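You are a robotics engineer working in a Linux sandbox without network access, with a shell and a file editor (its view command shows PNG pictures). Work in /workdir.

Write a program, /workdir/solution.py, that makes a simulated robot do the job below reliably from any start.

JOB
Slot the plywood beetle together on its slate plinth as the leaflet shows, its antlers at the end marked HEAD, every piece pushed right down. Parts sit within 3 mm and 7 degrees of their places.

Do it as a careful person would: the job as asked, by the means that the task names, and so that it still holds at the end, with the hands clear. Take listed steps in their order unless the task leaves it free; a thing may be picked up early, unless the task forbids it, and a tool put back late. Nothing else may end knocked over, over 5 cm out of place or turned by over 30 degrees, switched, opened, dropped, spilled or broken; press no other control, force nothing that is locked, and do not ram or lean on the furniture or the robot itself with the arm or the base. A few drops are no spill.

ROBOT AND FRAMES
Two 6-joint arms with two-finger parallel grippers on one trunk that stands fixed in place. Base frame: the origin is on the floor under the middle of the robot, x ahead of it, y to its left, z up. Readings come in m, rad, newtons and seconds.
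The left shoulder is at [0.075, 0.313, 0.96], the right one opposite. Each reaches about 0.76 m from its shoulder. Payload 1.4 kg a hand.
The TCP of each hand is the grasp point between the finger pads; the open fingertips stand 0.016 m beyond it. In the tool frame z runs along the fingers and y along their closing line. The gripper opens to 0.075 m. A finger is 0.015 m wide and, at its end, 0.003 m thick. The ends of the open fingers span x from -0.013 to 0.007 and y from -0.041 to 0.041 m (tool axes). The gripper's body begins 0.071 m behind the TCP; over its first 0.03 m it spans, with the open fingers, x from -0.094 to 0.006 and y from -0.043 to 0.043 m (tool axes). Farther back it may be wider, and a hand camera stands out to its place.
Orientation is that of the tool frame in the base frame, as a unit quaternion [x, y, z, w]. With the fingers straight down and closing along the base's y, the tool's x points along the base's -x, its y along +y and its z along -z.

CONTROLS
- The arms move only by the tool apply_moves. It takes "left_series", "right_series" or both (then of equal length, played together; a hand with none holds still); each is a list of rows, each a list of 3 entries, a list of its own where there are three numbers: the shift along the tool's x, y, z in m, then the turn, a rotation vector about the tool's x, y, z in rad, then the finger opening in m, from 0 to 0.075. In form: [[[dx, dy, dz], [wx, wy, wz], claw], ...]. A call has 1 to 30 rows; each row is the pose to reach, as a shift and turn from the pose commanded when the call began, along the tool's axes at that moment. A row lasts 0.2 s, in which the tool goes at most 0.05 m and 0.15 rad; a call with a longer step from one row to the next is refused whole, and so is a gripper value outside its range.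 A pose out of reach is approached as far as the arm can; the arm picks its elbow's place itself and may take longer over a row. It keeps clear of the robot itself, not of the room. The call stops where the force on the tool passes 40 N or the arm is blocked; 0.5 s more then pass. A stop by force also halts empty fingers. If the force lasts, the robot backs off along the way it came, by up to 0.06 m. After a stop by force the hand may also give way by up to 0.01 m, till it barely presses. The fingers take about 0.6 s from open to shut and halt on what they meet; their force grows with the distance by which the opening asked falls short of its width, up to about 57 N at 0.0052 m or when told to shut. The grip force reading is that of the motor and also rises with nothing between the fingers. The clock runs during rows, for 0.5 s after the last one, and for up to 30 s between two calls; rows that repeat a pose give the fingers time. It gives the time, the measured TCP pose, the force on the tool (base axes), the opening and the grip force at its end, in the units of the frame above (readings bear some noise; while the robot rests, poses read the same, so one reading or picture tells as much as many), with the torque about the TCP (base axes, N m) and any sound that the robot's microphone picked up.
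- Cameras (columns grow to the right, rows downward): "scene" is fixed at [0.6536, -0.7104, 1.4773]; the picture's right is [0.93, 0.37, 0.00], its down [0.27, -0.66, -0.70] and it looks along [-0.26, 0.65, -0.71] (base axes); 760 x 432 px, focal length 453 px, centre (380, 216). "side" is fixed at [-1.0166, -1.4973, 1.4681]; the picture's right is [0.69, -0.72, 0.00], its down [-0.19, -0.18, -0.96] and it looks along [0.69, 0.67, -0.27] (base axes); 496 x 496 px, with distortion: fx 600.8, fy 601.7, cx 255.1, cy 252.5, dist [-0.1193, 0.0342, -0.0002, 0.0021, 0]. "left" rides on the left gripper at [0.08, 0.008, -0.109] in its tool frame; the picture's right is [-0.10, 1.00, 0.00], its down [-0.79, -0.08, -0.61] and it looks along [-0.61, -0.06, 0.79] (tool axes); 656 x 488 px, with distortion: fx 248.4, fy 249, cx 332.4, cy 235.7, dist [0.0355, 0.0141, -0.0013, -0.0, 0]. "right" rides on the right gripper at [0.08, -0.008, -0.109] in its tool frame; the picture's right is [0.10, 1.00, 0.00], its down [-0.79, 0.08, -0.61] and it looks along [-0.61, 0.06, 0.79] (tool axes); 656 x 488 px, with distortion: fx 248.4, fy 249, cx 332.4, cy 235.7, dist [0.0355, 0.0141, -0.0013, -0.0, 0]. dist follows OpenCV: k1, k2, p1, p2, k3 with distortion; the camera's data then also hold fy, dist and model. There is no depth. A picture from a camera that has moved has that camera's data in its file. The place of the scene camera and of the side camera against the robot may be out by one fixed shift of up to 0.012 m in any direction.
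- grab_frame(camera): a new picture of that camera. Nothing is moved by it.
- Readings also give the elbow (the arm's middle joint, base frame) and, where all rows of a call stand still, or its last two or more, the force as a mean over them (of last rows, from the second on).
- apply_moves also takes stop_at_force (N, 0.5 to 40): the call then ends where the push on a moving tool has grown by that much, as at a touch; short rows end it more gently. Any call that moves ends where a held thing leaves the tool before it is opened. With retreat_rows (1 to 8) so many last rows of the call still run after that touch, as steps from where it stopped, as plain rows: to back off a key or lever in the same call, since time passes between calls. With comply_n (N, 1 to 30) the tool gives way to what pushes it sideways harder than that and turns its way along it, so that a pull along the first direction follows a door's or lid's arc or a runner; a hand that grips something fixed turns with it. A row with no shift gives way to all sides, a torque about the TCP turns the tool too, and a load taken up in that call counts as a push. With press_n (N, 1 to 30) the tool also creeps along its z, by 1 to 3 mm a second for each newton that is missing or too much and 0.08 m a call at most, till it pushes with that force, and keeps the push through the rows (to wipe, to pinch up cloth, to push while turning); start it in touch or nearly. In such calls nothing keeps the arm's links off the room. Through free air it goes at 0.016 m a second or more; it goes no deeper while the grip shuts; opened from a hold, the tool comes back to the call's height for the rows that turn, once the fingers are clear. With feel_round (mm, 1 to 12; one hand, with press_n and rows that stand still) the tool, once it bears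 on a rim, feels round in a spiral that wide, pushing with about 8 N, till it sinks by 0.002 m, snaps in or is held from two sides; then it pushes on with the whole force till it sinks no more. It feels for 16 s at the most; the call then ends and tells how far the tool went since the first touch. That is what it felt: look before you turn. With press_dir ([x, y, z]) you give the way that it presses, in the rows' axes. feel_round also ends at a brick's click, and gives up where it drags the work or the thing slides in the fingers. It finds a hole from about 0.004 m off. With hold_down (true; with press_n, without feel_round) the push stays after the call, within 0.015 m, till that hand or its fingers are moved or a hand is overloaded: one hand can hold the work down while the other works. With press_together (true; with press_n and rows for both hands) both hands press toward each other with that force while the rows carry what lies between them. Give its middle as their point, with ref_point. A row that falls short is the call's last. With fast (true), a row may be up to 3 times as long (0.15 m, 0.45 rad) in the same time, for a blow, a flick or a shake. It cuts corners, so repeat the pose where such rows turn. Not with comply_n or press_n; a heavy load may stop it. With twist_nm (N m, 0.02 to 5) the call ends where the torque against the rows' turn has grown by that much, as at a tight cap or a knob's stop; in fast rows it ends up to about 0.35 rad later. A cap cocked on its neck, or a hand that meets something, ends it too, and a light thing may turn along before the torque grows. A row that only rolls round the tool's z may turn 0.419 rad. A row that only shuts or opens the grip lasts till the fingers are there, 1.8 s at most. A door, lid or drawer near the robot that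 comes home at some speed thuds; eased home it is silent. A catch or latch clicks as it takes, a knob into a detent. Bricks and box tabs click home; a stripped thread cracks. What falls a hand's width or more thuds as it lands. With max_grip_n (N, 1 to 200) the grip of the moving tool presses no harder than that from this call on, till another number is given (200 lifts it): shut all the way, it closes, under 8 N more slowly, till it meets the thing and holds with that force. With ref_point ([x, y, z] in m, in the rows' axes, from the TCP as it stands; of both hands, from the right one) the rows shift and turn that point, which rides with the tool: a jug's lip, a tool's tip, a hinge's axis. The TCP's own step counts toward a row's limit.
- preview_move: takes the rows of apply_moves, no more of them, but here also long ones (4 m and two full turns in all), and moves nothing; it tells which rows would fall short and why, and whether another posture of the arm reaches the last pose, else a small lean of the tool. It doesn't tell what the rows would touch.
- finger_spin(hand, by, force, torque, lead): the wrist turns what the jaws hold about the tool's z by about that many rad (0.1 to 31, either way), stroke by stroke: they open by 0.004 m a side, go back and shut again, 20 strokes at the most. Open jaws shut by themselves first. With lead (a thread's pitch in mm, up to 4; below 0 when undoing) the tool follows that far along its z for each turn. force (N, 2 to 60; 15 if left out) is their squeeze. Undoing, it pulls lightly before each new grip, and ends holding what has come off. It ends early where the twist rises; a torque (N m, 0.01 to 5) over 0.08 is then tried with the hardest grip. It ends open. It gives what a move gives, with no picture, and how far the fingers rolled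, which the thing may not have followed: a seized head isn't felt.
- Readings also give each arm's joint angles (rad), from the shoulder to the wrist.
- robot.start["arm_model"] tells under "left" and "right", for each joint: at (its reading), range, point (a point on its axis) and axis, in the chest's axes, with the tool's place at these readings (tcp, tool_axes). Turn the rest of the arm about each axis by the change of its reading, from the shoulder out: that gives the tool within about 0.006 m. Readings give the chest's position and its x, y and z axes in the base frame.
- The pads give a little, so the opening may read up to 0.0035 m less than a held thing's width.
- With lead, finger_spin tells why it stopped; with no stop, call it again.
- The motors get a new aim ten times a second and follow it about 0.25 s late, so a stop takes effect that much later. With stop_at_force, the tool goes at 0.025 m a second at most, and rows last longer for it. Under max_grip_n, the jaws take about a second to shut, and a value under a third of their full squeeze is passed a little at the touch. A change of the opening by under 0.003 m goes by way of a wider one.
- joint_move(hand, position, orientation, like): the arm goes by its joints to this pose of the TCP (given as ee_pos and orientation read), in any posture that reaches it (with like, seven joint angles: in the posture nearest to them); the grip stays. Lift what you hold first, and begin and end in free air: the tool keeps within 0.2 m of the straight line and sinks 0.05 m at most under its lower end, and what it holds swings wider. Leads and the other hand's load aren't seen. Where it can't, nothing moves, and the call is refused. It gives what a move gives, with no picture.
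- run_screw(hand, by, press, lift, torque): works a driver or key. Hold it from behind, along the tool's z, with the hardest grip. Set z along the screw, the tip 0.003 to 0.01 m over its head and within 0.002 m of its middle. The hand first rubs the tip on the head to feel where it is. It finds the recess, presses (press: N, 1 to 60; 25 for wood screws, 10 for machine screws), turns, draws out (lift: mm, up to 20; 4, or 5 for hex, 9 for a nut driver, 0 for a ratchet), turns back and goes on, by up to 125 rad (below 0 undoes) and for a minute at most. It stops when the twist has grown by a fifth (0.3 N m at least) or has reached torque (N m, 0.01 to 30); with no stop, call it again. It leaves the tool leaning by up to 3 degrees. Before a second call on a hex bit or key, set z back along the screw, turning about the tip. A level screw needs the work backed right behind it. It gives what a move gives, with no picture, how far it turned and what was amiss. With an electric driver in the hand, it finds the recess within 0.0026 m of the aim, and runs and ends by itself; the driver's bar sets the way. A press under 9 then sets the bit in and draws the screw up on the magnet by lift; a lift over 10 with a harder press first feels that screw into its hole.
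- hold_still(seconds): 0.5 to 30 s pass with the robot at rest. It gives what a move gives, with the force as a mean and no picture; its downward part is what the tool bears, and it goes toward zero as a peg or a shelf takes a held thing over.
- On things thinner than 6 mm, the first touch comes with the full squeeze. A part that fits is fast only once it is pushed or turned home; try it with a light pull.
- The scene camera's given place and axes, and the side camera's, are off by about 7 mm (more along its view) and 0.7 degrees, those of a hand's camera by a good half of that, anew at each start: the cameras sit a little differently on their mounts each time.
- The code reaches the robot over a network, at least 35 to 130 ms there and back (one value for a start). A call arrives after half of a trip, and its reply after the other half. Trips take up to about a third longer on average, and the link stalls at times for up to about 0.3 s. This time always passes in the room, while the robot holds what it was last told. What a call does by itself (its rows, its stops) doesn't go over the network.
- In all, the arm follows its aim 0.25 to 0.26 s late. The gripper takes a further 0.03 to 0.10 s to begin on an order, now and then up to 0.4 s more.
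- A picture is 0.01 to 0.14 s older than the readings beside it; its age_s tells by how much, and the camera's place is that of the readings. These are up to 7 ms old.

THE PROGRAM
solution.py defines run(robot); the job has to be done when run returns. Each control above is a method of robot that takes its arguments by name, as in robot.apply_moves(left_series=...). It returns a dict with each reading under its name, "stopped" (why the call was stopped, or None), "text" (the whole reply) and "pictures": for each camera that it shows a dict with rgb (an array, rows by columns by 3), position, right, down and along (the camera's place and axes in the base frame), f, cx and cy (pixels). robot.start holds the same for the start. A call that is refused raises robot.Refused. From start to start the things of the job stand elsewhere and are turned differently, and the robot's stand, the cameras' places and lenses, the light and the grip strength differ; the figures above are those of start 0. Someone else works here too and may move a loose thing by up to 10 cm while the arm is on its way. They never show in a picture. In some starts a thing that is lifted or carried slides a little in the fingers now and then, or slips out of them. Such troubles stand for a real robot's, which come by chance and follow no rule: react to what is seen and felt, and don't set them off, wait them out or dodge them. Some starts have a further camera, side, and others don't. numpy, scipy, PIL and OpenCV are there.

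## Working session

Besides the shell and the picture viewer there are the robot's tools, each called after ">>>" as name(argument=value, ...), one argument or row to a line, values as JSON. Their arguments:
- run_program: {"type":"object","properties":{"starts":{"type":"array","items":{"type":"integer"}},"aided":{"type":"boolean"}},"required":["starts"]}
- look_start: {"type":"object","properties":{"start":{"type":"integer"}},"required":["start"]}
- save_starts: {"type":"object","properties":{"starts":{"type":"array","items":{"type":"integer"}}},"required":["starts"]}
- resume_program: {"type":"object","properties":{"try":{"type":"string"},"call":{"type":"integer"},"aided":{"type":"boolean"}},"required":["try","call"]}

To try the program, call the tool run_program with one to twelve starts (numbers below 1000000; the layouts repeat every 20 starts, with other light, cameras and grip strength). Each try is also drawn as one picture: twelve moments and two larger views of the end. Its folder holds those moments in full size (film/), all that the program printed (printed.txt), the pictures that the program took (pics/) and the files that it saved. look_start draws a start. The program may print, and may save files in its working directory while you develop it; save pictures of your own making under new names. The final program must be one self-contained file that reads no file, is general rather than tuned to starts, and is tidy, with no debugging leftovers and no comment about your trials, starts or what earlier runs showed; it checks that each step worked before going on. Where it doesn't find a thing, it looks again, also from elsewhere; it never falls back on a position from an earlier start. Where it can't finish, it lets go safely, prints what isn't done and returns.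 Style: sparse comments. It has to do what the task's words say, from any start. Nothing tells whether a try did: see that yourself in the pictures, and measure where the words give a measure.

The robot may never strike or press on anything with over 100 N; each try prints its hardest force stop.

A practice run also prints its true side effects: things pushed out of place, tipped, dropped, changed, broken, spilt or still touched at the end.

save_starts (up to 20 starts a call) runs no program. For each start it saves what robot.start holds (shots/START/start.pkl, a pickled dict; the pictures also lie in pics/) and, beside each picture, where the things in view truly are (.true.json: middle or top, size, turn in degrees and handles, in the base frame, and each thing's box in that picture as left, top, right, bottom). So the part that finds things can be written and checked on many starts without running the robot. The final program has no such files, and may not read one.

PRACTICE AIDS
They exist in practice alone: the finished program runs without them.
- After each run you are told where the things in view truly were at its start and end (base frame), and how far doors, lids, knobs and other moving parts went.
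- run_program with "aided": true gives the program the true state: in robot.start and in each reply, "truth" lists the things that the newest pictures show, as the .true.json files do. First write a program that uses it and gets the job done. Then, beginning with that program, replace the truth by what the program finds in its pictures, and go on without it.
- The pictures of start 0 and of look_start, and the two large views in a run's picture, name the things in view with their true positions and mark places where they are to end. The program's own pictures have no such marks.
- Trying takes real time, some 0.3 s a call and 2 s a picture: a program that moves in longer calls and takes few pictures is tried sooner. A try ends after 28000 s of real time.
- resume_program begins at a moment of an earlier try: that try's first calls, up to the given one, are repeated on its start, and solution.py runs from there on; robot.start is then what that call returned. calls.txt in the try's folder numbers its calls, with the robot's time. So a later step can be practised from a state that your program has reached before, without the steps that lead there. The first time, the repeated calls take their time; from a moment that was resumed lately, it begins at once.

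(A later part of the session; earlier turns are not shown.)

```bash
cd /workdir; cat src/j_skill.py
```

```text
# How far a seated piece may stand off its seat within its play.
SLACK = {"leg arch": spread((0.5, 0.4, 0.4), (1.5, 0.3, 0.3)), "spine": spread((1, 0.5, 0.7), (0.7, 0.5, 0.3)),
         "name plate": spread((0.4, 0.4, 0.4), (2, 0.3, 0.4)), "wing case": spread((0.6, 0.5, 0.5), (1.5, 0.5, 0.8))}
RIB_SLACK = spread((0.3, 0.4, 0.4), (1.2, 0.7, 1.5))
RESTLESS = spread((0.5, 0.5, 0.3), (0.05, 0.05, 0.1))
# Places of the left hand for looking over the bench: x, y, z, and its pitch and yaw in degrees.
SURVEY = [(0.38, 0.2, 1.04, 13, 0), (0.45, 0.24, 1.02, 22, 25), (0.42, 0.16, 1.0, 10, -60),
          (0.34, 0.1, 1.0, 10, -20), (0.4, 0.36, 1.0, 8, -30), (0.48, 0.1, 0.98, 15, -35)]


def note(*words):
    pass


def strays(piece):
    """How far and where a piece may have gone that is not seen at its place."""
    if piece.place == "held":
        steps = [(s, s, z, 0, 0, 0) for s, z in ((0, -1.6), (0, -3.2), (0, -5.2), (-4, -2), (4, -2), (0, 2))]
        return 3 * piece.pinch.slide, steps * piece.pinch.slide
    if piece.place == "seated":
        return spread((1, 1, 6), 2), [spread((0, 0, z), 0) for z in (0, 3, 6, 10, 15, 20)]
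    across = (0, -6, 6) if piece.place == "loose" else (0,)
    return (spread((15, max(across), 0), (3, 0, max(across))),
            [spread((x, y, 0), 0) for x in (0, -7, 7, -15, 15, -25, 25) for y in across])


def missing(match, piece):
    return match.count(piece) > 25 and match.share(piece) < 0.2


class Skills:
    def __init__(self, robot):
        self.scene = Scene(robot)
        self.belief, self.hands = self.scene.belief, self.scene.hands

    def look(self, hand, *doubts):
        view = self.scene.picture(hand)
        note("before look", self, hand, view)
        match = self.fit(hand, view, doubts)
        note("look", self, hand, view, match)
        return match

    def fit(self, hand, view, doubts=()):
        """Take a picture into the belief; the plinth, held pieces and those in doubt are sought wider if need be."""
        scene, things, plinth = self.scene, self.scene.things(), self.scene.plinth
        for slab in scene.slabs:
            slab.loosen(RESTLESS)
        match = scene.best_match(view, hand, things, [None])
        if match.share(*things) < 0.45:
            again = scene.best_match(view, hand, things, [self.belief.draw(1.5) for _ in range(4)])
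            match = max(match, again, key=lambda m: m.score)
        if match.count(plinth) > 120 and match.share(plinth) < 0.25:
            steps = [untwist(inv(plinth.pose) @ pose) for _, pose in scene.outlines(view, hand, plinth)]
            steps = [step for step in steps if np.linalg.norm(step[:3]) < 0.13 and abs(step[5]) < 0.6]
            match = self.refit(hand, view, match, plinth, ANYWHERE, [np.zeros(6)] + steps, 30)
        for piece in [h.piece for h in self.hands if h.piece] + list(doubts):
            if match.count(piece) > 25 and match.share(piece) < 0.4:
                match = self.refit(hand, view, match, piece, *strays(piece))
        if match.share(*things) > 0.35:
            self.belief.accept(match)
        return match

    def refit(self, hand, view, match, body, sd, steps, gain=4):
        """Try whether the picture fits clearly better with one body shifted."""
        kept, starts = self.belief.P.copy(), np.tile(match.x, (len(steps), 1))
        starts[:, body.at] += steps
        body.loosen(sd)
        again = self.scene.best_match(view, hand, self.scene.things(), starts, 5.0)
        self.belief.P = kept
        note("refit", body.name, "%.1f" % (again.score - match.score), (again.x - match.x)[body.at] / MM)
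        return again if again.score > match.score + gain else match

    def survey(self):
        scene = self.scene
        for k, (x, y, z, pitch, yaw) in enumerate(SURVEY):
            if k >= 3 and all(slab.found for slab in scene.slabs):
                break
            for hand in self.hands:
                R = turn(Z * hand.outward * yaw * DEG) @ turn(-Y * pitch * DEG) @ DOWN
                q = hand.chain.solve(frame(R, (x, hand.outward * y, z)))
                if hand.gap(hand.arc(hand.q, q), hand.other).min() < 0.05:
                    hand.other.swing(hand.other.chain.solve(frame(DOWN, (0.28, -0.45 * hand.outward, 0.99))))
                hand.swing(q, opening=WIDE, rest=1)
                view = scene.picture(hand)
                scene.fit_fingers(view, hand)
                seen = scene.search(view, hand)
                note("survey", k, hand.side, [slab.name for slab in seen])
        return all(slab.found for slab in scene.slabs)

    def load_points(self, hand):
        points = gripper_points(hand.piece.pinch.width if hand.piece else hand.opening)
        if hand.piece:
            points = np.vstack([points, carry(inv(hand.pose) @ hand.piece.pose, hand.piece.kind.rim)])
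        return points

    def stops(self, hand, pose):
        """Joint angles that lead over everything on the bench to this pose, and the room they leave the other arm."""
        points, room = self.load_points(hand), Obstacles(self.scene)
        for margin in (0.02, 0.04, 0.07, 0.11):
            a, b = (raised(hand, p, points, room.top + margin) for p in (hand.pose, pose))
            if all(room.clearance(carry(T, points)) > 0.012 for T in hand.tool.pose_for(hand.arc(a, b))):
                break
        stops = [a, b, hand.tool.joints_for(pose)]
        path = np.vstack([hand.arc(u, v) for u, v in zip([hand.q] + stops, stops)])
        return stops, hand.gap(path, hand.other).min()

    def travel(self, hand, pose, **options):
        """Go over everything to a pose, with the other hand out of the way."""
        for attempt in range(3):
            if attempt or self.stops(hand, pose)[1] < 0.04 + 0.04 * bool(hand.piece):
                self.park(hand.other)
            if hand.swing(*self.stops(hand, pose)[0], rest=1, **options):
                return
        raise Stuck(f"the {hand.side} arm is held up on its way")

    def park(self, hand):
        """Draw a hand back to its own side, after the other one if that is in its way."""
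        poses = {h: frame(DOWN, (0.25, 0.48 * h.outward, 0.97)) for h in self.hands}
        own, others = (self.stops(h, poses[h])[1] for h in (hand, hand.other))
        for h in [hand.other] * int(own < min(others, 0.03)) + [hand, hand]:
            if np.linalg.norm(h.pose[:3, 3] - poses[h][:3, 3]) > 0.04:
                h.swing(*self.stops(h, poses[h])[0])

    def watch(self, hand, piece, drop=0.0):
        """Bring a free hand to where its camera sees the piece."""
        room, body = Obstacles(self.scene, [piece]), gripper_points(WIDE)
        top = room.top if piece.place == "held" else Obstacles(self.scene).top
        busy = hand.other.nearby([lifted(hand.other.pose, z) for z in (0.015, -drop)])
        for q, cost in zip(*lookouts(hand, hand.other, room, piece.kind, piece.pose, drop)):
            points = carry(hand.tool.pose_for(q), body)
            if hand.gap(q, hand.other, busy).min() > 0.05 and points[:, 2].min() > top + 0.025 and room.clearance(points) > 0.025:
                if np.array_equal(q, hand.q):
                    return True
                stops, gap = self.stops(hand, hand.tool.pose_for(q))
                if gap > 0.035:
                    note("watch", "%.1f" % cost, q)
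                    return hand.swing(*stops, rest=2, opening=WIDE)
        return False

    def grasp(self, route):
        """Close the fingers on a standing piece; False if it isn't there."""
        piece, hand, pinch = route.piece, route.hand, pinch_of(route.piece, route.grasp)
        grasp = lambda: piece.pose @ leaned(route.grasp, route.lean)
        away = way_out(hand, grasp(), piece.kind, piece.pose, pinch.wide, Obstacles(self.scene, [piece], 0))
        above = 0.03 * Z if away is None else (away - grasp())[:3, 3]
        out = lambda part: shifted(grasp(), part * above)
        self.travel(hand, out(1), opening=pinch.wide)
        if missing(self.look(hand, piece), piece):
            return False
        for attempt in range(3):
            if pinch is FLAT:
                miss = self.land(hand, out(0.5 if attempt else 1), out(0))
            else:
                self.line_up(hand, out, 1 - 0.006 / np.linalg.norm(above))
                hand.go_on(out(0))
                miss = (hand.pose - grasp())[:3, 3]
                note("in", miss / MM, hand.force)
            if np.abs(miss).max() < (0.0025 if pinch is FLAT else 0.004):
                break
        hand.grip(0, 6)
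        note("width", hand.width)
        if not -0.004 < hand.width - pinch.width < 0.005:
            hand.grip(pinch.wide)
            hand.line(out(1), 0.008)
            return False
        piece.off[3] += tipping(route.lean)
        self.belief.refresh()
        self.take_up(hand, piece, route.grasp)
        return True

    def land(self, hand, start, goal):
        hand.approach(start, goal)
        miss = (hand.pose - goal)[:3, 3]
        note("grasp miss", miss / MM, hand.drift / MM)
        hand.learn(miss)
        return miss

    def line_up(self, hand, out, gate):
        """Stop just short of the narrow gaps that the fingers are to enter, until they stand right before them."""
        for attempt in range(5):
            miss = self.land(hand, out(gate + 0.4), out(gate))
            if np.abs(miss @ hand.pose[:3, 1]) < 0.001 and np.abs(miss).max() < 0.0035:
                break
            if attempt == 1:
                self.look(hand)

    def pick(self, route):
        if not self.grasp(route):
            return False
        route.hand.line(lifted(route.hand.pose, LIFT + 0.003), 0.006)
        return True

    def take_up(self, hand, piece, grasp):
        """From now on the piece rides with the hand, squarely between the pads."""
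        held, pads = inv(hand.pose) @ piece.pose, frame(p=Z * TIP / 2)
        held = pads @ frame(turn(np.cross(held[:3, :3] @ grasp[:3, 1], Y))) @ inv(pads) @ held
        held[1, 3] -= (held @ grasp @ pads)[1, 3]
        piece.place, piece.pinch, hand.piece = "held", pinch_of(piece, grasp), piece
        piece.put(hand.tool, held, piece.pinch.fixed)

    def observe(self, hand, drop):
        """Look at a held piece from both hands; returns the hand that sees it best."""
        hand.piece.loosen(hand.piece.pinch.slide)
        eye = hand.other if self.watch(hand.other, hand.piece, drop) else hand
        for viewer in dict.fromkeys([eye, hand]):
            self.look(viewer)
        return eye

    def let_go(self, hand, place, parent, local, sd):
        piece, room = hand.piece, Obstacles(self.scene, pad=0)
        hand.grip(piece.pinch.narrow, 3)
        piece.place, hand.piece = place, None
        piece.put(parent, local, sd)
        away = way_out(hand, hand.pose, piece.kind, piece.pose, hand.opening, room)
        hand.line(lifted(hand.pose, 0.03) if away is None else away, 0.008, rest=1)

    def set_down(self, hand, spot):
        """Stand the held piece on level ground."""
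        piece, bench = hand.piece, self.scene.bench
        floor = lambda: ground(self.scene, spot[None, :3, 3])[0]
        goal = lambda z: lifted(spot, z + floor() - spot[2, 3]) @ inv(piece.pose) @ hand.pose
        self.travel(hand, goal(0.03))
        self.observe(hand, 0.03)
        for _ in range(3):
            if np.linalg.norm(self.land(hand, goal(0.028), goal(0.014))) < 0.002:
                break
        for depth in (0.003, 0.006, 0.009):
            hand.go_on(goal(-depth))
            note("set down", untwist(inv(spot) @ piece.pose) / MM, hand.force)
            if piece.pose[2, 3] < floor() + 0.001:
                break
        hand.ease()
        place = lifted(upright(piece.pose), floor() - piece.pose[2, 3])
        self.let_go(hand, "loose", bench, inv(bench.pose) @ place, spread((1.5, 1.5, 0.3), (0.3, 0.2, 1.5)))
        self.look(hand.other, piece)

    def jostle(self):
        for piece in self.scene.seated():
            self.belief.fade(piece.at, 0.7, SLACK.get(piece.name, RIB_SLACK))
        self.belief.refresh()
```

```bash
cd /workdir; cat src/a_base.py src/b_solid.py src/c_view.py src/d_chain.py
```

```text
from collections import defaultdict, namedtuple
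from copy import copy
from functools import cache
from itertools import islice

import cv2
import numpy as np
from scipy.linalg import block_diag
from scipy.spatial.transform import Rotation

DEG = np.pi / 180
MM = 1e-3
X, Y, Z = np.eye(3)


def turn(vector):
    return cv2.Rodrigues(np.asarray(vector, float))[0]


def rotvec(R):
    return Rotation.from_matrix(R).as_rotvec()


def frame(R=None, p=(0, 0, 0)):
    T = np.eye(4)
    if R is not None:
        T[:3, :3] = R
    T[:3, 3] = p
    return T


def inv(T):
    return frame(T[:3, :3].T, -T[:3, :3].T @ T[:3, 3])


def carry(T, points):
    return np.asarray(points) @ T[:3, :3].T + T[:3, 3]


def twist(v):
    return frame(turn(v[3:]), v[:3])


def untwist(T):
    return np.r_[T[:3, 3], rotvec(T[:3, :3])]


def shifted(T, d):
    return frame(T[:3, :3], T[:3, 3] + d)


def lifted(T, height):
    return frame(p=Z * height) @ T


def upright(T):
    return frame(turn(Z * np.arctan2(T[1, 0], T[0, 0])), T[:3, 3])


def adjoint(T):
    A = np.zeros((6, 6))
    A[:3, :3] = A[3:, 3:] = T[:3, :3]
    x, y, z = T[:3, 3]
    A[:3, 3:] = np.array([[0, -z, y], [z, 0, -x], [-y, x, 0]]) @ T[:3, :3]
    return A


def spread(mm, degrees):
    return np.r_[np.broadcast_to(mm, 3) * MM, np.broadcast_to(degrees, 3) * DEG]
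class Solid:
    """Flat faces with a colour each, and the edges between them."""

    def __init__(self):
        self.faces, self.normal, self.colour, self.edges = [], [], [], []

    def face(self, corners, normal, colour):
        self.faces.append(np.asarray(corners, float))
        self.normal.append(normal)
        self.colour.append(colour)
        return len(self.faces) - 1

    def prism(self, outline, axis, lo, hi, colour, rim=None):
        outline = np.asarray(outline, float)
        nxt = np.roll(outline, -1, 0)
        sense = np.sign((outline[:, 0] * nxt[:, 1] - outline[:, 1] * nxt[:, 0]).sum())
        a, b = (np.insert(outline, axis, h, 1) * MM for h in (lo, hi))
        first = self.face(a, -np.eye(3)[axis], colour)
        self.face(b, np.eye(3)[axis], colour)
        n = len(outline)
        for i in range(n):
            j = (i + 1) % n
            d = sense * (outline[j] - outline[i])
            normal = np.insert([d[1], -d[0]], axis, 0) / np.hypot(*d)
            side = self.face([a[i], a[j], b[j], b[i]], normal, rim or colour)
            self.edges += [(a[i], a[j], side, first), (b[i], b[j], side, first + 1),
                           (a[j], b[j], side, first + 2 + j)]
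        return self

    def box(self, xs, ys, zs, colour, side=None):
        return self.prism(rectangle(xs, ys), 2, *zs, colour, side)

    def loft(self, rings, colour):
        rings = np.asarray(rings, float) * MM
        middle, n, first = rings.mean((0, 1)), rings.shape[1], len(self.faces)
        quads = [[a[i], a[(i + 1) % n], b[(i + 1) % n], b[i]] for a, b in zip(rings, rings[1:]) for i in range(n)]
        for quad in quads + [rings[0], rings[-1]]:
            normal = np.cross(quad[2] - quad[0], quad[3] - quad[1])
            self.face(quad, normal * np.sign(normal @ (np.mean(quad, 0) - middle)) / np.linalg.norm(normal), colour)
        for k, quad in enumerate(quads):
            self.edges.append((quad[1], quad[2], first + k, first + k - k % n + (k + 1) % n))
            if k < n:
                self.edges.append((quad[0], quad[1], first + k, first + len(quads)))
        return self

    def patch(self, outline, axis, at, sign, colour):
        corners = np.insert(np.asarray(outline, float), axis, at + 0.02 * sign, 1) * MM
        k = self.face(corners, sign * np.eye(3)[axis], colour)
        self.edges += [(a, b, k, k) for a, b in zip(corners, np.roll(corners, -1, 0))]
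        return self

    def done(self):
        self.normal = np.array(self.normal, float)
        self.colour = np.array(self.colour, float)
        self.anchor = np.array([f[0] for f in self.faces])
        self.corners = np.vstack(self.faces)
        self.first = np.cumsum([0] + [len(f) for f in self.faces])
        self.a, self.b, self.f0, self.f1 = (np.array(c) for c in zip(*self.edges))
        return self


def rectangle(xs, ys):
    return [(xs[0], ys[0]), (xs[1], ys[0]), (xs[1], ys[1]), (xs[0], ys[1])]
NEAR = 0.015
GAMMA = 2.2


class View:
    """A picture with its camera; all geometry is done in an ideal pinhole image."""

    def __init__(self, picture):
        self.picture = picture
        self.light = cv2.GaussianBlur((picture["rgb"].astype(np.float32) / 255) ** GAMMA, (0, 0), 0.5)
        self.h, self.w = self.light.shape[:2]
        self.dist = np.array(picture.get("dist", np.zeros(5)), float)
        self.f = picture["f"] * (1 + 2.5 * max(self.dist[0], 0))
        self.c = np.array([picture["cx"], picture["cy"]])
        axes = np.array([picture[k] for k in ("right", "down", "along")]).T
        self.told = frame(Rotation.from_matrix(axes).as_matrix(), picture["position"])
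        self.pose = self.told

    def project(self, points):
        return self.f * points[..., :2] / points[..., 2:] + self.c

    def pixel(self, uv):
        x, y = np.moveaxis((uv - self.c) / self.f, -1, 0)
        k1, k2, p1, p2, k3 = self.dist
        r = x * x + y * y
        s = 1 + r * (k1 + r * (k2 + r * k3))
        u = self.picture["f"] * (x * s + 2 * p1 * x * y + p2 * (r + 2 * x * x))
        v = self.picture.get("fy", self.picture["f"]) * (y * s + p1 * (r + 2 * y * y) + 2 * p2 * x * y)
        return np.stack([u, v], -1) + self.c

    def inside(self, uv, margin=2):
        px = self.pixel(uv)
        near = (np.abs(uv - self.c) < (self.w * 0.7, self.h * 0.7)).all(-1)
        return near & (px > margin).all(-1) & (px < (self.w - 1 - margin, self.h - 1 - margin)).all(-1)

    def sample(self, uv):
        px = self.pixel(uv).astype(np.float32)
        return cv2.remap(self.light, px, None, cv2.INTER_CUBIC, borderMode=cv2.BORDER_REPLICATE).clip(0)

    def render(self, bodies):
        """Face number and inverse depth of every pixel, and the colour of every face."""
        ids = np.zeros((self.h, self.w), np.int32)
        near = np.zeros((self.h, self.w), np.float32)
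        xs = ((np.arange(self.w) - self.c[0]) / self.f).astype(np.float32)
        ys = ((np.arange(self.h) - self.c[1]) / self.f).astype(np.float32)
        colours, starts = [np.full((1, 3), np.nan)], [1]
        to_camera = inv(self.pose)
        for body in bodies:
            s, T = body.solid, to_camera @ body.pose
            normal = s.normal @ T[:3, :3].T
            offset = (normal * carry(T, s.anchor)).sum(1)
            corners = carry(T, s.corners)
            for k in np.flatnonzero(offset < -1e-6):
                poly = clip_near(corners[s.first[k]:s.first[k + 1]])
                if poly is None:
                    continue
                uv = self.project(poly)
                u0, v0 = np.maximum(uv.min(0), 0).astype(int)
                u1, v1 = np.minimum(uv.max(0) + 2, (self.w, self.h)).astype(int)
                if u1 <= u0 or v1 <= v0:
                    continue
                mask = np.zeros((v1 - v0, u1 - u0), np.uint8)
                cv2.fillPoly(mask, [np.round((uv - (u0, v0)) * 16).astype(np.int32)], 1, shift=4)
                n = (normal[k] / offset[k]).astype(np.float32)
                w = n[0] * xs[u0:u1] + (n[1] * ys[v0:v1, None] + n[2])
                w = np.clip(w, 1 / poly[:, 2].max(), 1 / poly[:, 2].min())
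                hit = (mask > 0) & (w > near[v0:v1, u0:u1])
                near[v0:v1, u0:u1][hit] = w[hit]
                ids[v0:v1, u0:u1][hit] = starts[-1] + k
            colours.append(s.colour * (0.78 + 0.22 * s.normal @ body.pose[2, :3])[:, None])
            starts.append(starts[-1] + len(s.faces))
        return ids, near, np.vstack(colours), starts

    def edge_points(self, bodies, wanted, step=4.0):
        """Points on the visible edges of the wanted bodies, with the colour step expected there."""
        ids, near, colours, starts = self.render(bodies)
        tone = np.log(colours + 12)
        rows = []
        for index, body in enumerate(bodies):
            if body not in wanted:
                continue
            s, T = body.solid, inv(self.pose) @ body.pose
            front = ((s.normal @ T[:3, :3].T) * carry(T, s.anchor)).sum(1) < 0
            a, b = carry(T, s.a), carry(T, s.b)
            size = np.linalg.norm(b - a, axis=1) * self.f / np.maximum((a[:, 2] + b[:, 2]) / 2, 0.06)
            count = np.where((front[s.f0] | front[s.f1]) & (size > 2.5), np.clip(size // step, 1, 120), 0).astype(int)
            e = np.repeat(np.arange(len(count)), count)
            t = (np.arange(len(e)) - np.repeat(np.cumsum(count) - count, count) + 0.75) / (count[e] + 0.5)
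            P = a[e] + t[:, None] * (b - a)[e]
            keep = P[:, 2] > 2 * NEAR
            e, t, P = e[keep], t[keep], P[keep]
            uv = self.project(P)
            d = (b - a)[e]
            along = d[:, :2] - P[:, :2] * d[:, 2:] / P[:, 2:]
            length = np.linalg.norm(along, axis=1) + 1e-12
            normal = along[:, ::-1] * (1, -1) / length[:, None]
            keep = self.inside(uv, 4) & (uv > 3).all(1) & (uv < (self.w - 4, self.h - 4)).all(1)
            keep &= length * self.f / P[:, 2] > 2.5
            e, t, P, uv, normal = e[keep], t[keep], P[keep], uv[keep], normal[keep]
            side, own, clear = [], False, True
            for sign in (-1.6, 1.6):
                u, v = np.round(uv + sign * normal).astype(int).T
                k = ids[v, u]
                mine = (k == starts[index] + s.f0[e]) | (k == starts[index] + s.f1[e])
                same = (k >= starts[index]) & (k < starts[index + 1])
                slack = np.where(same, 0.008, 0.003)
                own, clear = own | mine, clear & (mine | (near[v, u] * (P[:, 2] - slack) < 1))
                side.append(k)
            jump = tone[side[1]] - tone[side[0]]
            keep = own & clear & (side[0] != side[1]) & ~(np.linalg.norm(jump, axis=1) < 0.16)
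            local = s.a[e] + t[:, None] * (s.b - s.a)[e]
            rows.append([c[keep] for c in (np.full(len(e), index), local, uv, normal, jump, e, t)])
        return [np.concatenate(c) for c in zip(*rows)]

    def candidates(self, uv, normal, jump, reach, scale=1.0):
        """Up to five picture edges along each normal: their offsets and how well they match."""
        n = int(reach / scale) + 5
        s = np.arange(-n, n + 1) * scale
        line = uv[:, None] + s[:, None] * normal[:, None]
        across = normal[:, None, ::-1] * (1.2, -1.2)
        profile = sum(self.sample(line + k * across) for k in (-1, 0, 1)) / 3
        tone = np.log(255 * profile ** (1 / GAMMA) + 12)
        slope = tone[:, 2:] - tone[:, :-2]
        slope -= 0.4 * slope.mean(2, keepdims=True)
        known = np.isfinite(jump[:, 0])
        want = np.nan_to_num(jump - 0.4 * jump.mean(1, keepdims=True))
        strength = np.linalg.norm(want, axis=1)
        size = np.linalg.norm(slope, axis=2) + 1e-6
        agree = np.einsum("nsc,nc->ns", slope, want) / size / (strength[:, None] + 1e-6)
        agree = np.where(known[:, None], agree.clip(0) ** 2, 0.4)
        score = size * agree * self.inside(line[:, 1:-1])
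        peak = np.zeros_like(score)
        peak[:, 3:-3] = score[:, 3:-3] * (score[:, 3:-3] >= score[:, 2:-4]) * (score[:, 3:-3] > score[:, 4:-2])
        k = np.argsort(-peak, 1)[:, :5]
        row = np.arange(len(k))[:, None]
        value = peak[row, k]
        k = k.clip(3, score.shape[1] - 4)
        rise = profile[:, 2:] - profile[:, :-2]
        g = np.stack([(rise[row, k + j] * rise[row, k]).sum(-1) for j in range(-3, 4)], -1)
        top = 1 + g[..., 1:6].argmax(-1)[..., None]
        lo, mid, hi = (np.take_along_axis(g, top + j, -1)[..., 0] for j in (-1, 0, 1))
        fine = (0.5 * (hi - lo) / np.maximum(2 * mid - lo - hi, 1e-6)).clip(-1, 1)
        offset = (k + top[..., 0] - 3 + fine + 1 - n) * scale
        level = 0.10 + 0.15 * np.where(known, strength, 0.4)[:, None]
        return offset, value ** 2 / (value ** 2 + level ** 2)


def clip_near(poly):
    ahead = poly[:, 2] > NEAR
    if ahead.all() or not ahead.any():
        return poly if ahead.all() else None
    out = []
    for a, b in zip(poly, np.roll(poly, -1, 0)):
        if a[2] > NEAR:
            out.append(a)
        if (a[2] > NEAR) != (b[2] > NEAR):
            out.append(a + (b - a) * (NEAR - a[2]) / (b[2] - a[2]))
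    return np.array(out)
def spin(axis, angle):
    T = np.zeros(np.shape(angle) + (4, 4))
    i, j = (axis + 1) % 3, (axis + 2) % 3
    T[..., axis, axis] = T[..., 3, 3] = 1
    T[..., i, i] = T[..., j, j] = np.cos(angle)
    T[..., j, i] = np.sin(angle)
    T[..., i, j] = -np.sin(angle)
    return T


class Chain:
    """Closed-form kinematics of one arm: azimuth, three pitches, wrist yaw and roll."""

    AXES = (2, 1, 1, 1, 2, 0)

    def __init__(self, start, side):
        model = start["arm_model"][side]
        self.real = [i for i, axis in enumerate(model["axis"]) if np.any(axis)]
        chest = frame(np.array(start["chest axes"]).T, start["chest position"])
        point = carry(chest, model["point"])[self.real]
        axis = (np.array(model["axis"]) @ chest[:3, :3].T)[self.real]
        tool = chest @ frame(Rotation.from_matrix(np.array(model["tool_axes"]).T).as_matrix(), model["tcp"])
        wrist = point[5] + axis[5] * ((point[4] - point[5]) @ axis[5])
        self.upper, self.fore, self.link = np.linalg.norm(np.diff([*point[1:4], wrist], axis=0), axis=1)
        self.root = np.r_[point[0, :2], point[1, 2]]
        self.out = np.linalg.norm(point[1] - self.root)
        self.wrist = carry(inv(tool), wrist)
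        self.tool = frame(np.array([-Z, Y, X]).T) @ frame(p=-self.wrist)
        self.steps = [self.root, self.out * X, self.upper * X, self.fore * X, self.link * X, 0 * X]
        self.sign = np.ones(6)
        home = self.solve(tool)
        own = [T[:3, k] for T, k in zip(self.frames(home), self.AXES)]
        self.sign = np.sign((own * axis).sum(1))
        self.zero = home - self.sign * np.array(model["at"])[self.real]
        self.limits = np.sort(self.zero[:, None] + self.sign[:, None] * np.array(model["range"])[self.real], 1)
        self.limits[2, 0] = max(self.limits[2, 0], 0.03)

    def frames(self, q):
        T, out = np.eye(4), []
        for k, (step, axis) in enumerate(zip(self.steps, self.AXES)):
            T = T @ frame(p=step) @ spin(axis, q[..., k])
            out.append(T)
        return out

    def pose(self, q):
        return self.frames(q)[-1] @ self.tool

    def solve(self, T):
        wrist = T[..., :3, :3] @ self.wrist + T[..., :3, 3] - self.root
        azimuth = np.arctan2(wrist[..., 1], wrist[..., 0])
        R = (spin(2, -azimuth) @ T)[..., :3, :3]
        pitch = np.arctan2(-R[..., 2, 2], R[..., 0, 2])
        yaw = np.arcsin(R[..., 1, 2].clip(-1, 1))
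        roll = np.arctan2(R[..., 1, 0], R[..., 1, 1])
        r = np.hypot(wrist[..., 0], wrist[..., 1]) - self.out - self.link * np.cos(pitch)
        h = wrist[..., 2] + self.link * np.sin(pitch)
        a, b, d = self.upper, self.fore, np.hypot(r, h)
        elbow = np.arccos(((d * d - a * a - b * b) / (2 * a * b)).clip(-1, 1))
        shoulder = np.arctan2(-h, r) - np.arctan2(b * np.sin(elbow), a + b * np.cos(elbow))
        return np.stack([azimuth, shoulder, elbow, pitch - shoulder - elbow, yaw, roll], -1)

    def spare(self, q):
        """How much farther the elbow could stretch the arm."""
        return (self.upper + self.fore) * (1 - np.cos(q[..., 2].clip(0) / 2))

    def slack(self, q):
        return np.minimum(q - self.limits[:, 0], self.limits[:, 1] - q).min(-1)

    def jacobian(self, q):
        frames = self.frames(q)
        tip = (frames[-1] @ self.tool)[:3, 3]
        return np.array([np.r_[np.cross(T[:3, k], tip - T[:3, 3]), T[:3, k]] for T, k in zip(frames, self.AXES)]).T

    def load(self, q):
        """Rough gravity torque on each joint."""
        frames = self.frames(q)
        masses = ((1, 0.13, 1.4), (2, 0.12, 1.0), (4, 0, 0.8), (5, 0.08, 0.8))
        return np.array([sum(9.81 * kg * np.cross(Z, carry(frames[i], along * X) - T[:3, 3]) @ T[:3, axis]
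                             for i, along, kg in masses if i >= j) for j, (T, axis) in enumerate(zip(frames, self.AXES))])
```

```bash
cd /workdir; cat src/e_kit.py src/f_belief.py
```

```text
# The kit, in mm. A piece's frame: x along it, y through the sheet, z up from its lower edge.
SLOT, CHAMFER, HALF = 3.3, 1.6, 3
BENCH_HEIGHT = 0.74
FIELD = 40
PLINTH_TOP, HOLE_DEPTH, BOARD_TOP = 12, 10.3, 6
LEG_STATIONS = (-70, -14, 70)
BENCH, BURNT, BIRCH, GRIPPER = (165, 170, 160), (95, 62, 40), (225, 195, 140), (55, 50, 48)
SLATE, HOLE, BOARD = (128, 125, 130), (15, 15, 18), (190, 150, 95)


def slot(x, mouth, floor):
    lip = mouth + np.sign(floor - mouth) * CHAMFER
    half = [(SLOT, floor), (SLOT, lip), (SLOT + CHAMFER, mouth)]
    return [(x - u, z) for u, z in half[::-1]] + [(x + u, z) for u, z in half]


def mirrored(half):
    return half + [(-x, z) for x, z in half[::-1] if x]


def dome(a, b, notch=()):
    arc = [(a * np.cos(t), 8 + b * np.sin(t)) for t in np.arange(8) * np.pi / 16]
    if notch:
        arc = [p for p in arc if p[0] > notch[0][0] + 1] + notch + [p for p in arc if p[0] < notch[-1][0] - 1]
    return mirrored(slot(0, 0, 12)[3:] + [(a - 3, 0)] + arc + [(0, 8 + b)])


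def spine_outline():
    mouths = (44, 46, 52, 55, 62, 64, 62, 55, 46)
    below = [p for x in LEG_STATIONS for p in slot(x, 0, 10)]
    above = [p for i, mouth in enumerate(mouths) for p in slot(28 * i - 112, mouth, 34)]
    return [(-108, 0)] + below + [(104, 0), (126, 22), (124, 40)] + above[::-1] + [(-126, 36), (-124, 14)]


class Kind:
    def __init__(self, outline, colour, spots=(), symmetric=True):
        self.outline, self.symmetric = np.array(outline, float), symmetric
        self.height = self.outline[:, 1].max()
        solid = Solid().prism(outline, 1, -HALF, HALF, colour, BURNT)
        ring = np.exp(0.2j * np.pi * np.arange(10))
        for x, z, radius, tint in spots:
            for sign in (-1, 1):
                solid.patch(np.c_[x + radius * ring.real, z + radius * ring.imag], 1, sign * HALF, sign, tint)
        self.solid = solid.done()
        self.length = np.ptp(self.outline[:, 0])
        mask = np.zeros((2 * (70 + 2 * FIELD), 2 * (260 + 2 * FIELD)), np.uint8)
        cv2.fillPoly(mask, [np.round(32 * (self.outline + (130 + FIELD, FIELD))).astype(np.int32)], 1, shift=4)
        self.field = (cv2.distanceTransform(1 - mask, cv2.DIST_L2, 5) - cv2.distanceTransform(mask, cv2.DIST_L2, 5)) / 2
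        rim = np.vstack([np.linspace(a, b, int(np.linalg.norm(b - a) / 4) + 1, endpoint=False)
                         for a, b in zip(self.outline, np.roll(self.outline, -1, 0))])
        self.rim = np.vstack([np.insert(rim, 1, y, 1) for y in (-HALF, HALF)]) * MM

    def outside(self, x, z):
        """Signed distance from the outline, in mm."""
        i = np.clip(2 * (z + FIELD) + 0.5, 0, self.field.shape[0] - 1).astype(int)
        j = np.clip(2 * (x + 130 + FIELD) + 0.5, 0, self.field.shape[1] - 1).astype(int)
        return self.field[i, j]

    def distance(self, points):
        x, y, z = points.T / MM
        a, b = self.outside(x, z), np.abs(y) - HALF
        return (np.hypot(a.clip(0), b.clip(0)) + np.maximum(a, b).clip(None, 0)) * MM


KINDS = {
    "leg arch": Kind(mirrored([(24, 30), (46, 40), (55, 12), (55, 1.6), (56.6, 0), (65.4, 0), (67, 1.6), (67, 12),
                               (54, 57), (22, 50)] + slot(0, 50, 40)[:2:-1]), (62, 44, 32)),
    "spine": Kind(spine_outline(), BIRCH, symmetric=False),
    "large rib": Kind(dome(52, 48, slot(27, 45.8, 32)[:2:-1] + slot(27, 51.3, 32)[2::-1]), (200, 60, 35)),
    "middle rib": Kind(dome(40, 39), (225, 135, 35)),
    "neck shield": Kind(dome(36, 37), (58, 48, 40)),
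    "tail rib": Kind(dome(26, 30), (60, 105, 185)),
    "antlers": Kind(mirrored(slot(0, 0, 12)[3:] + [(16, 0), (20, 16), (33, 28), (37, 46), (29, 62), (17, 69), (26, 52),
                                                   (18, 49), (25, 42), (21, 34), (12, 36)]), BIRCH),
    "head piece": Kind(dome(24, 30), (85, 140, 60), [(x, 24, 5.5, (225, 220, 205)) for x in (-11, 11)]),
    "wing case": Kind(mirrored(slot(0, 0, 12)[3:] + slot(28, 0, 12) + [(48, 0), (47, 22), (36, 38), (16, 46)]),
                      (200, 55, 30), [(x, z, 4.7, (45, 25, 20)) for x, z in mirrored([(29, 23), (9.6, 34), (0, 21)])]),
    "name plate": Kind(mirrored([(33.4, 0), (35, 1.6), (35, 34), (31, 38)]), BIRCH),
}

# Each rack: the size of its board, and per groove the piece, its middle and the length of the rails.
RACKS = [
    ((270, 262), [("leg arch", x, 54, 145) for x in (-110, -40, 30)] + [("spine", 105, -1, 200)]
     + [("name plate", -110, -81, 75)] + [("wing case", x, -81, 90) for x in (-40, 30)]),
    ((270, 235), [("middle rib", x, -52.5, 80) for x in (-110, -55)] + [("large rib", x, -52.5, 80) for x in (0, 55, 110)]
     + [(name, x, 67.5, 56) for name, x in (("head piece", -85), ("tail rib", -20), ("neck shield", 45), ("antlers", 110))]),
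]


def seat(x, y, z, across):
    return frame(turn(Z * np.pi / 2 * across), np.array([x, y, PLINTH_TOP - HOLE_DEPTH + z]) * MM)


# The leaflet's steps: every piece with its seat on the plinth, whose HEAD end is at -x.
STEPS = [
    [("leg arch", seat(x, 0, 0, True)) for x in sorted(LEG_STATIONS, key=abs)],
    [("spine", seat(0, 0, 30, False))],
    [("large rib", seat(x, 0, 52, True)) for x in (0, 28, 56)],
    [("middle rib", seat(x, 0, 52, True)) for x in (-28, 84)],
    [("neck shield", seat(-56, 0, 52, True)), ("tail rib", seat(112, 0, 52, True))],
    [("antlers", seat(-112, 0, 52, True)), ("head piece", seat(-84, 0, 52, True))],
    [("wing case", seat(28, y, 72, False)) for y in (-27, 27)],
    [("name plate", seat(28, -71, 0, False))],
]
PLINTH_SIZE = (260, 170)
HOLES = [(x, y, 7, 13.2) for x in LEG_STATIONS for y in (-61, 61)] + [(28, -71, 71, 7)]


def centred(x, y, length, width):
    return (x - length / 2, x + length / 2), (y - width / 2, y + width / 2)


def plinth_solid():
    solid = Solid().box(*centred(0, 0, *PLINTH_SIZE), (0, PLINTH_TOP), SLATE, (95, 92, 97))
    for hole in HOLES:
        solid.patch(rectangle(*centred(*hole)), 2, PLINTH_TOP, 1, HOLE)
    return solid.done()


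def rack_solid(size, grooves):
    solid = Solid().box(*centred(0, 0, *size), (0, BOARD_TOP), BOARD, (150, 115, 70))
    for _, x, y, length in grooves:
        for side in (-6.7, 6.7):
            solid.box(*centred(x + side, y, 6, length), (BOARD_TOP, BOARD_TOP + 10.3), (205, 170, 115), (165, 130, 80))
    return solid.done()


# Sections of a finger along the tool's z: its thickness and its extent in x.
FINGER = np.array([(16, 3.1, 5.9, -4.4), (4, 4, 7.4, -15.7), (-16, 5.4, 10, -28.7), (-58, 16.6, 15.4, -54.9),
                   (-70, 16, 17, -69)])


def finger_solid(side, pad=0.0):
    rings = [[(a + pad, 0, z), (a + pad, side * (t + pad), z), (b - pad, side * (t + pad), z), (b - pad, 0, z)]
             for z, t, a, b in FINGER + np.outer(np.arange(len(FINGER)) == 0, (pad, 0, 0, 0))]
    return Solid().loft(rings, GRIPPER).done()
class Node:
    """A frame that rides on another one; the belief holds how far it is off its nominal place."""

    def __init__(self, belief, parent, local, sd, solid=None, name=""):
        self.belief, self.solid, self.name = belief, solid, name
        self.at = belief.grow(np.ones(6))
        belief.nodes.append(self)
        self.put(parent, local, sd)

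    def put(self, parent, local, sd, pose=None):
        self.parent, self.local = parent, local
        off = 0 if pose is None else untwist(inv(parent.pose @ local) @ pose)
        self.belief.reset(self.at, sd, off)

    def loosen(self, sd):
        self.belief.P[self.at, self.at] += np.diag(sd ** 2)

    @property
    def off(self):
        return self.belief.x[self.at]

    @property
    def sd(self):
        return np.sqrt(np.diag(self.belief.P)[self.at])

    def support(self):
        return self.parent.pose @ self.local, self.parent.motion.copy()

    def refresh(self):
        nominal, self.motion = self.support()
        self.pose = nominal @ twist(self.off)
        self.motion[:, self.at] += adjoint(frame(nominal[:3, :3], self.pose[:3, 3]))


class Room:
    parent, pose = None, np.eye(4)

    def __init__(self, size):
        self.motion = np.zeros((6, size))


class Belief:
    """One Gaussian over the errors of the arms and of all poses, updated by matching edges."""

    SIZE = 200

    def __init__(self):
        self.x, self.P = np.zeros(self.SIZE), np.zeros((self.SIZE, self.SIZE))
        self.room, self.nodes, self.used = Room(self.SIZE), [], 0
        self.rng = np.random.default_rng(0)

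    def grow(self, sd, mean=0):
        at = slice(self.used, self.used + len(sd))
        self.used = at.stop
        self.x[at], self.P[at, at] = mean, np.diag(np.square(sd))
        return at

    def reset(self, at, sd, mean=0):
        self.P[at], self.P[:, at] = 0, 0
        self.x[at], self.P[at, at] = mean, np.diag(sd ** 2)
        self.refresh()

    def fade(self, at, keep, sd):
        self.x[at] *= keep
        self.P[at] *= keep
        self.P[:, at] *= keep
        self.P[at, at] += np.diag((1 - keep ** 2) * sd ** 2)

    def refresh(self, x=None):
        if x is not None:
            self.x = x.copy()
        done, todo = {self.room}, self.nodes
        while todo:
            for node in todo:
                if node.parent in done:
                    node.refresh()
                    done.add(node)
            todo = [node for node in todo if node not in done]

    def supposing(self, camera, body, pose):
        """The likeliest state in which the camera sees the body as if it stood at this pose."""
        A = adjoint(inv(body.pose)) @ (body.motion - camera.motion)
        S = A @ self.P @ A.T + np.diag(spread((1, 1, 30), (8, 8, 0.5)) ** 2)
        return self.x + self.P @ A.T @ np.linalg.solve(S, untwist(inv(body.pose) @ pose))

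    def draw(self, scale=1.0):
        values, vectors = np.linalg.eigh(self.P)
        return self.x + scale * vectors @ (np.sqrt(values.clip(0)) * self.rng.normal(size=self.SIZE))

    def match(self, view, camera, bodies, wanted, start=None, blur=10.0):
        """Fit the state to one picture, without taking the result over."""
        prior, result = self.x, Match(self.x, self.P)
        x = prior if start is None else start
        for _ in range(5):
            self.refresh(x)
            view.pose = camera.pose
            index, local, uv, normal, jump = view.edge_points(bodies, wanted)[:5]
            if len(index) < 12:
                break
            seen, first, group = np.unique(index, return_index=True, return_inverse=True)
            seen = [bodies[i] for i in seen]
            world = np.vstack([carry(b.pose, p) for b, p in zip(seen, np.split(local, first[1:]))])
            P = carry(inv(view.pose), world)
            g = view.f / P[:, 2:] * np.c_[normal, -(normal * P[:, :2]).sum(1) / P[:, 2]] @ view.pose[:3, :3].T
            rows = np.c_[g, np.cross(world, g)]
            outer = rows[:, :, None] * rows[:, None, :]
            A = np.vstack([b.motion - camera.motion for b in seen])
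            PA = self.P @ A.T
            S = A @ PA + block_diag(*[adjoint(b.pose) * EDGE_BIAS ** 2 @ adjoint(b.pose).T for b in seen])
            own = np.array([S[k:k + 6, k:k + 6] for k in range(0, len(S), 6)])
            width = np.clip(1.3 * np.sqrt((outer * own[group]).sum((1, 2)) + 0.5), 0.7, blur)
            blur = width.max()
            offset, quality = view.candidates(uv, normal, jump, 2 * blur + 2, 2.0 if blur > 5 else 1.0)
            y0, y = A @ (prior - x), np.zeros(len(S))
            for shrink in (1, 1, 0.8, 0.8, 0.65, 0.5, 0.5, 0.4, 0.4, 0.4):
                s = np.maximum(width * shrink, 0.65)
                miss = offset - (rows * y.reshape(-1, 6)[group]).sum(1)[:, None]
                w = quality * np.exp(-0.5 * (miss / s[:, None]) ** 2)
                w /= w.sum(1, keepdims=True) + 0.3
                trust = 1 / (0.25 + 1.0 * s * s)
                H = block_diag(*np.add.reduceat(outer * (trust * w.sum(1))[:, None, None], first))
                b = np.add.reduceat(rows * (trust * (w * offset).sum(1))[:, None], first).ravel()
                gain = np.eye(len(S)) + H @ S
                pull = np.linalg.solve(gain, b - H @ y0)
                y = y0 + S @ pull
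            x = prior + PA @ pull
            if blur < 1.8:
                hits = np.add.reduceat(w.sum(1), first)
                result = Match(x, self.P - PA @ np.linalg.solve(gain, H) @ PA.T, pull @ S @ pull,
                               dict(zip(seen, zip(hits, np.bincount(group)))))
                break
            blur = max(0.45 * blur, 1.5)
        self.refresh(prior)
        return result

    def accept(self, match):
        self.P = (match.P + match.P.T) / 2
        self.refresh(match.x)


class Match:
    def __init__(self, x, P, strain=0.0, edges=None):
        self.x, self.P, self.edges = x, P, edges or {}
        self.score = sum(hits - 0.28 * count for hits, count in self.edges.values()) - strain / 2

    def count(self, *bodies):
        return sum(self.edges.get(body, (0, 0))[1] for body in bodies)

    def share(self, *bodies):
        return sum(self.edges.get(body, (0, 0))[0] for body in bodies) / max(self.count(*bodies), 1)


EDGE_BIAS = spread(0.12, 0.08)
```

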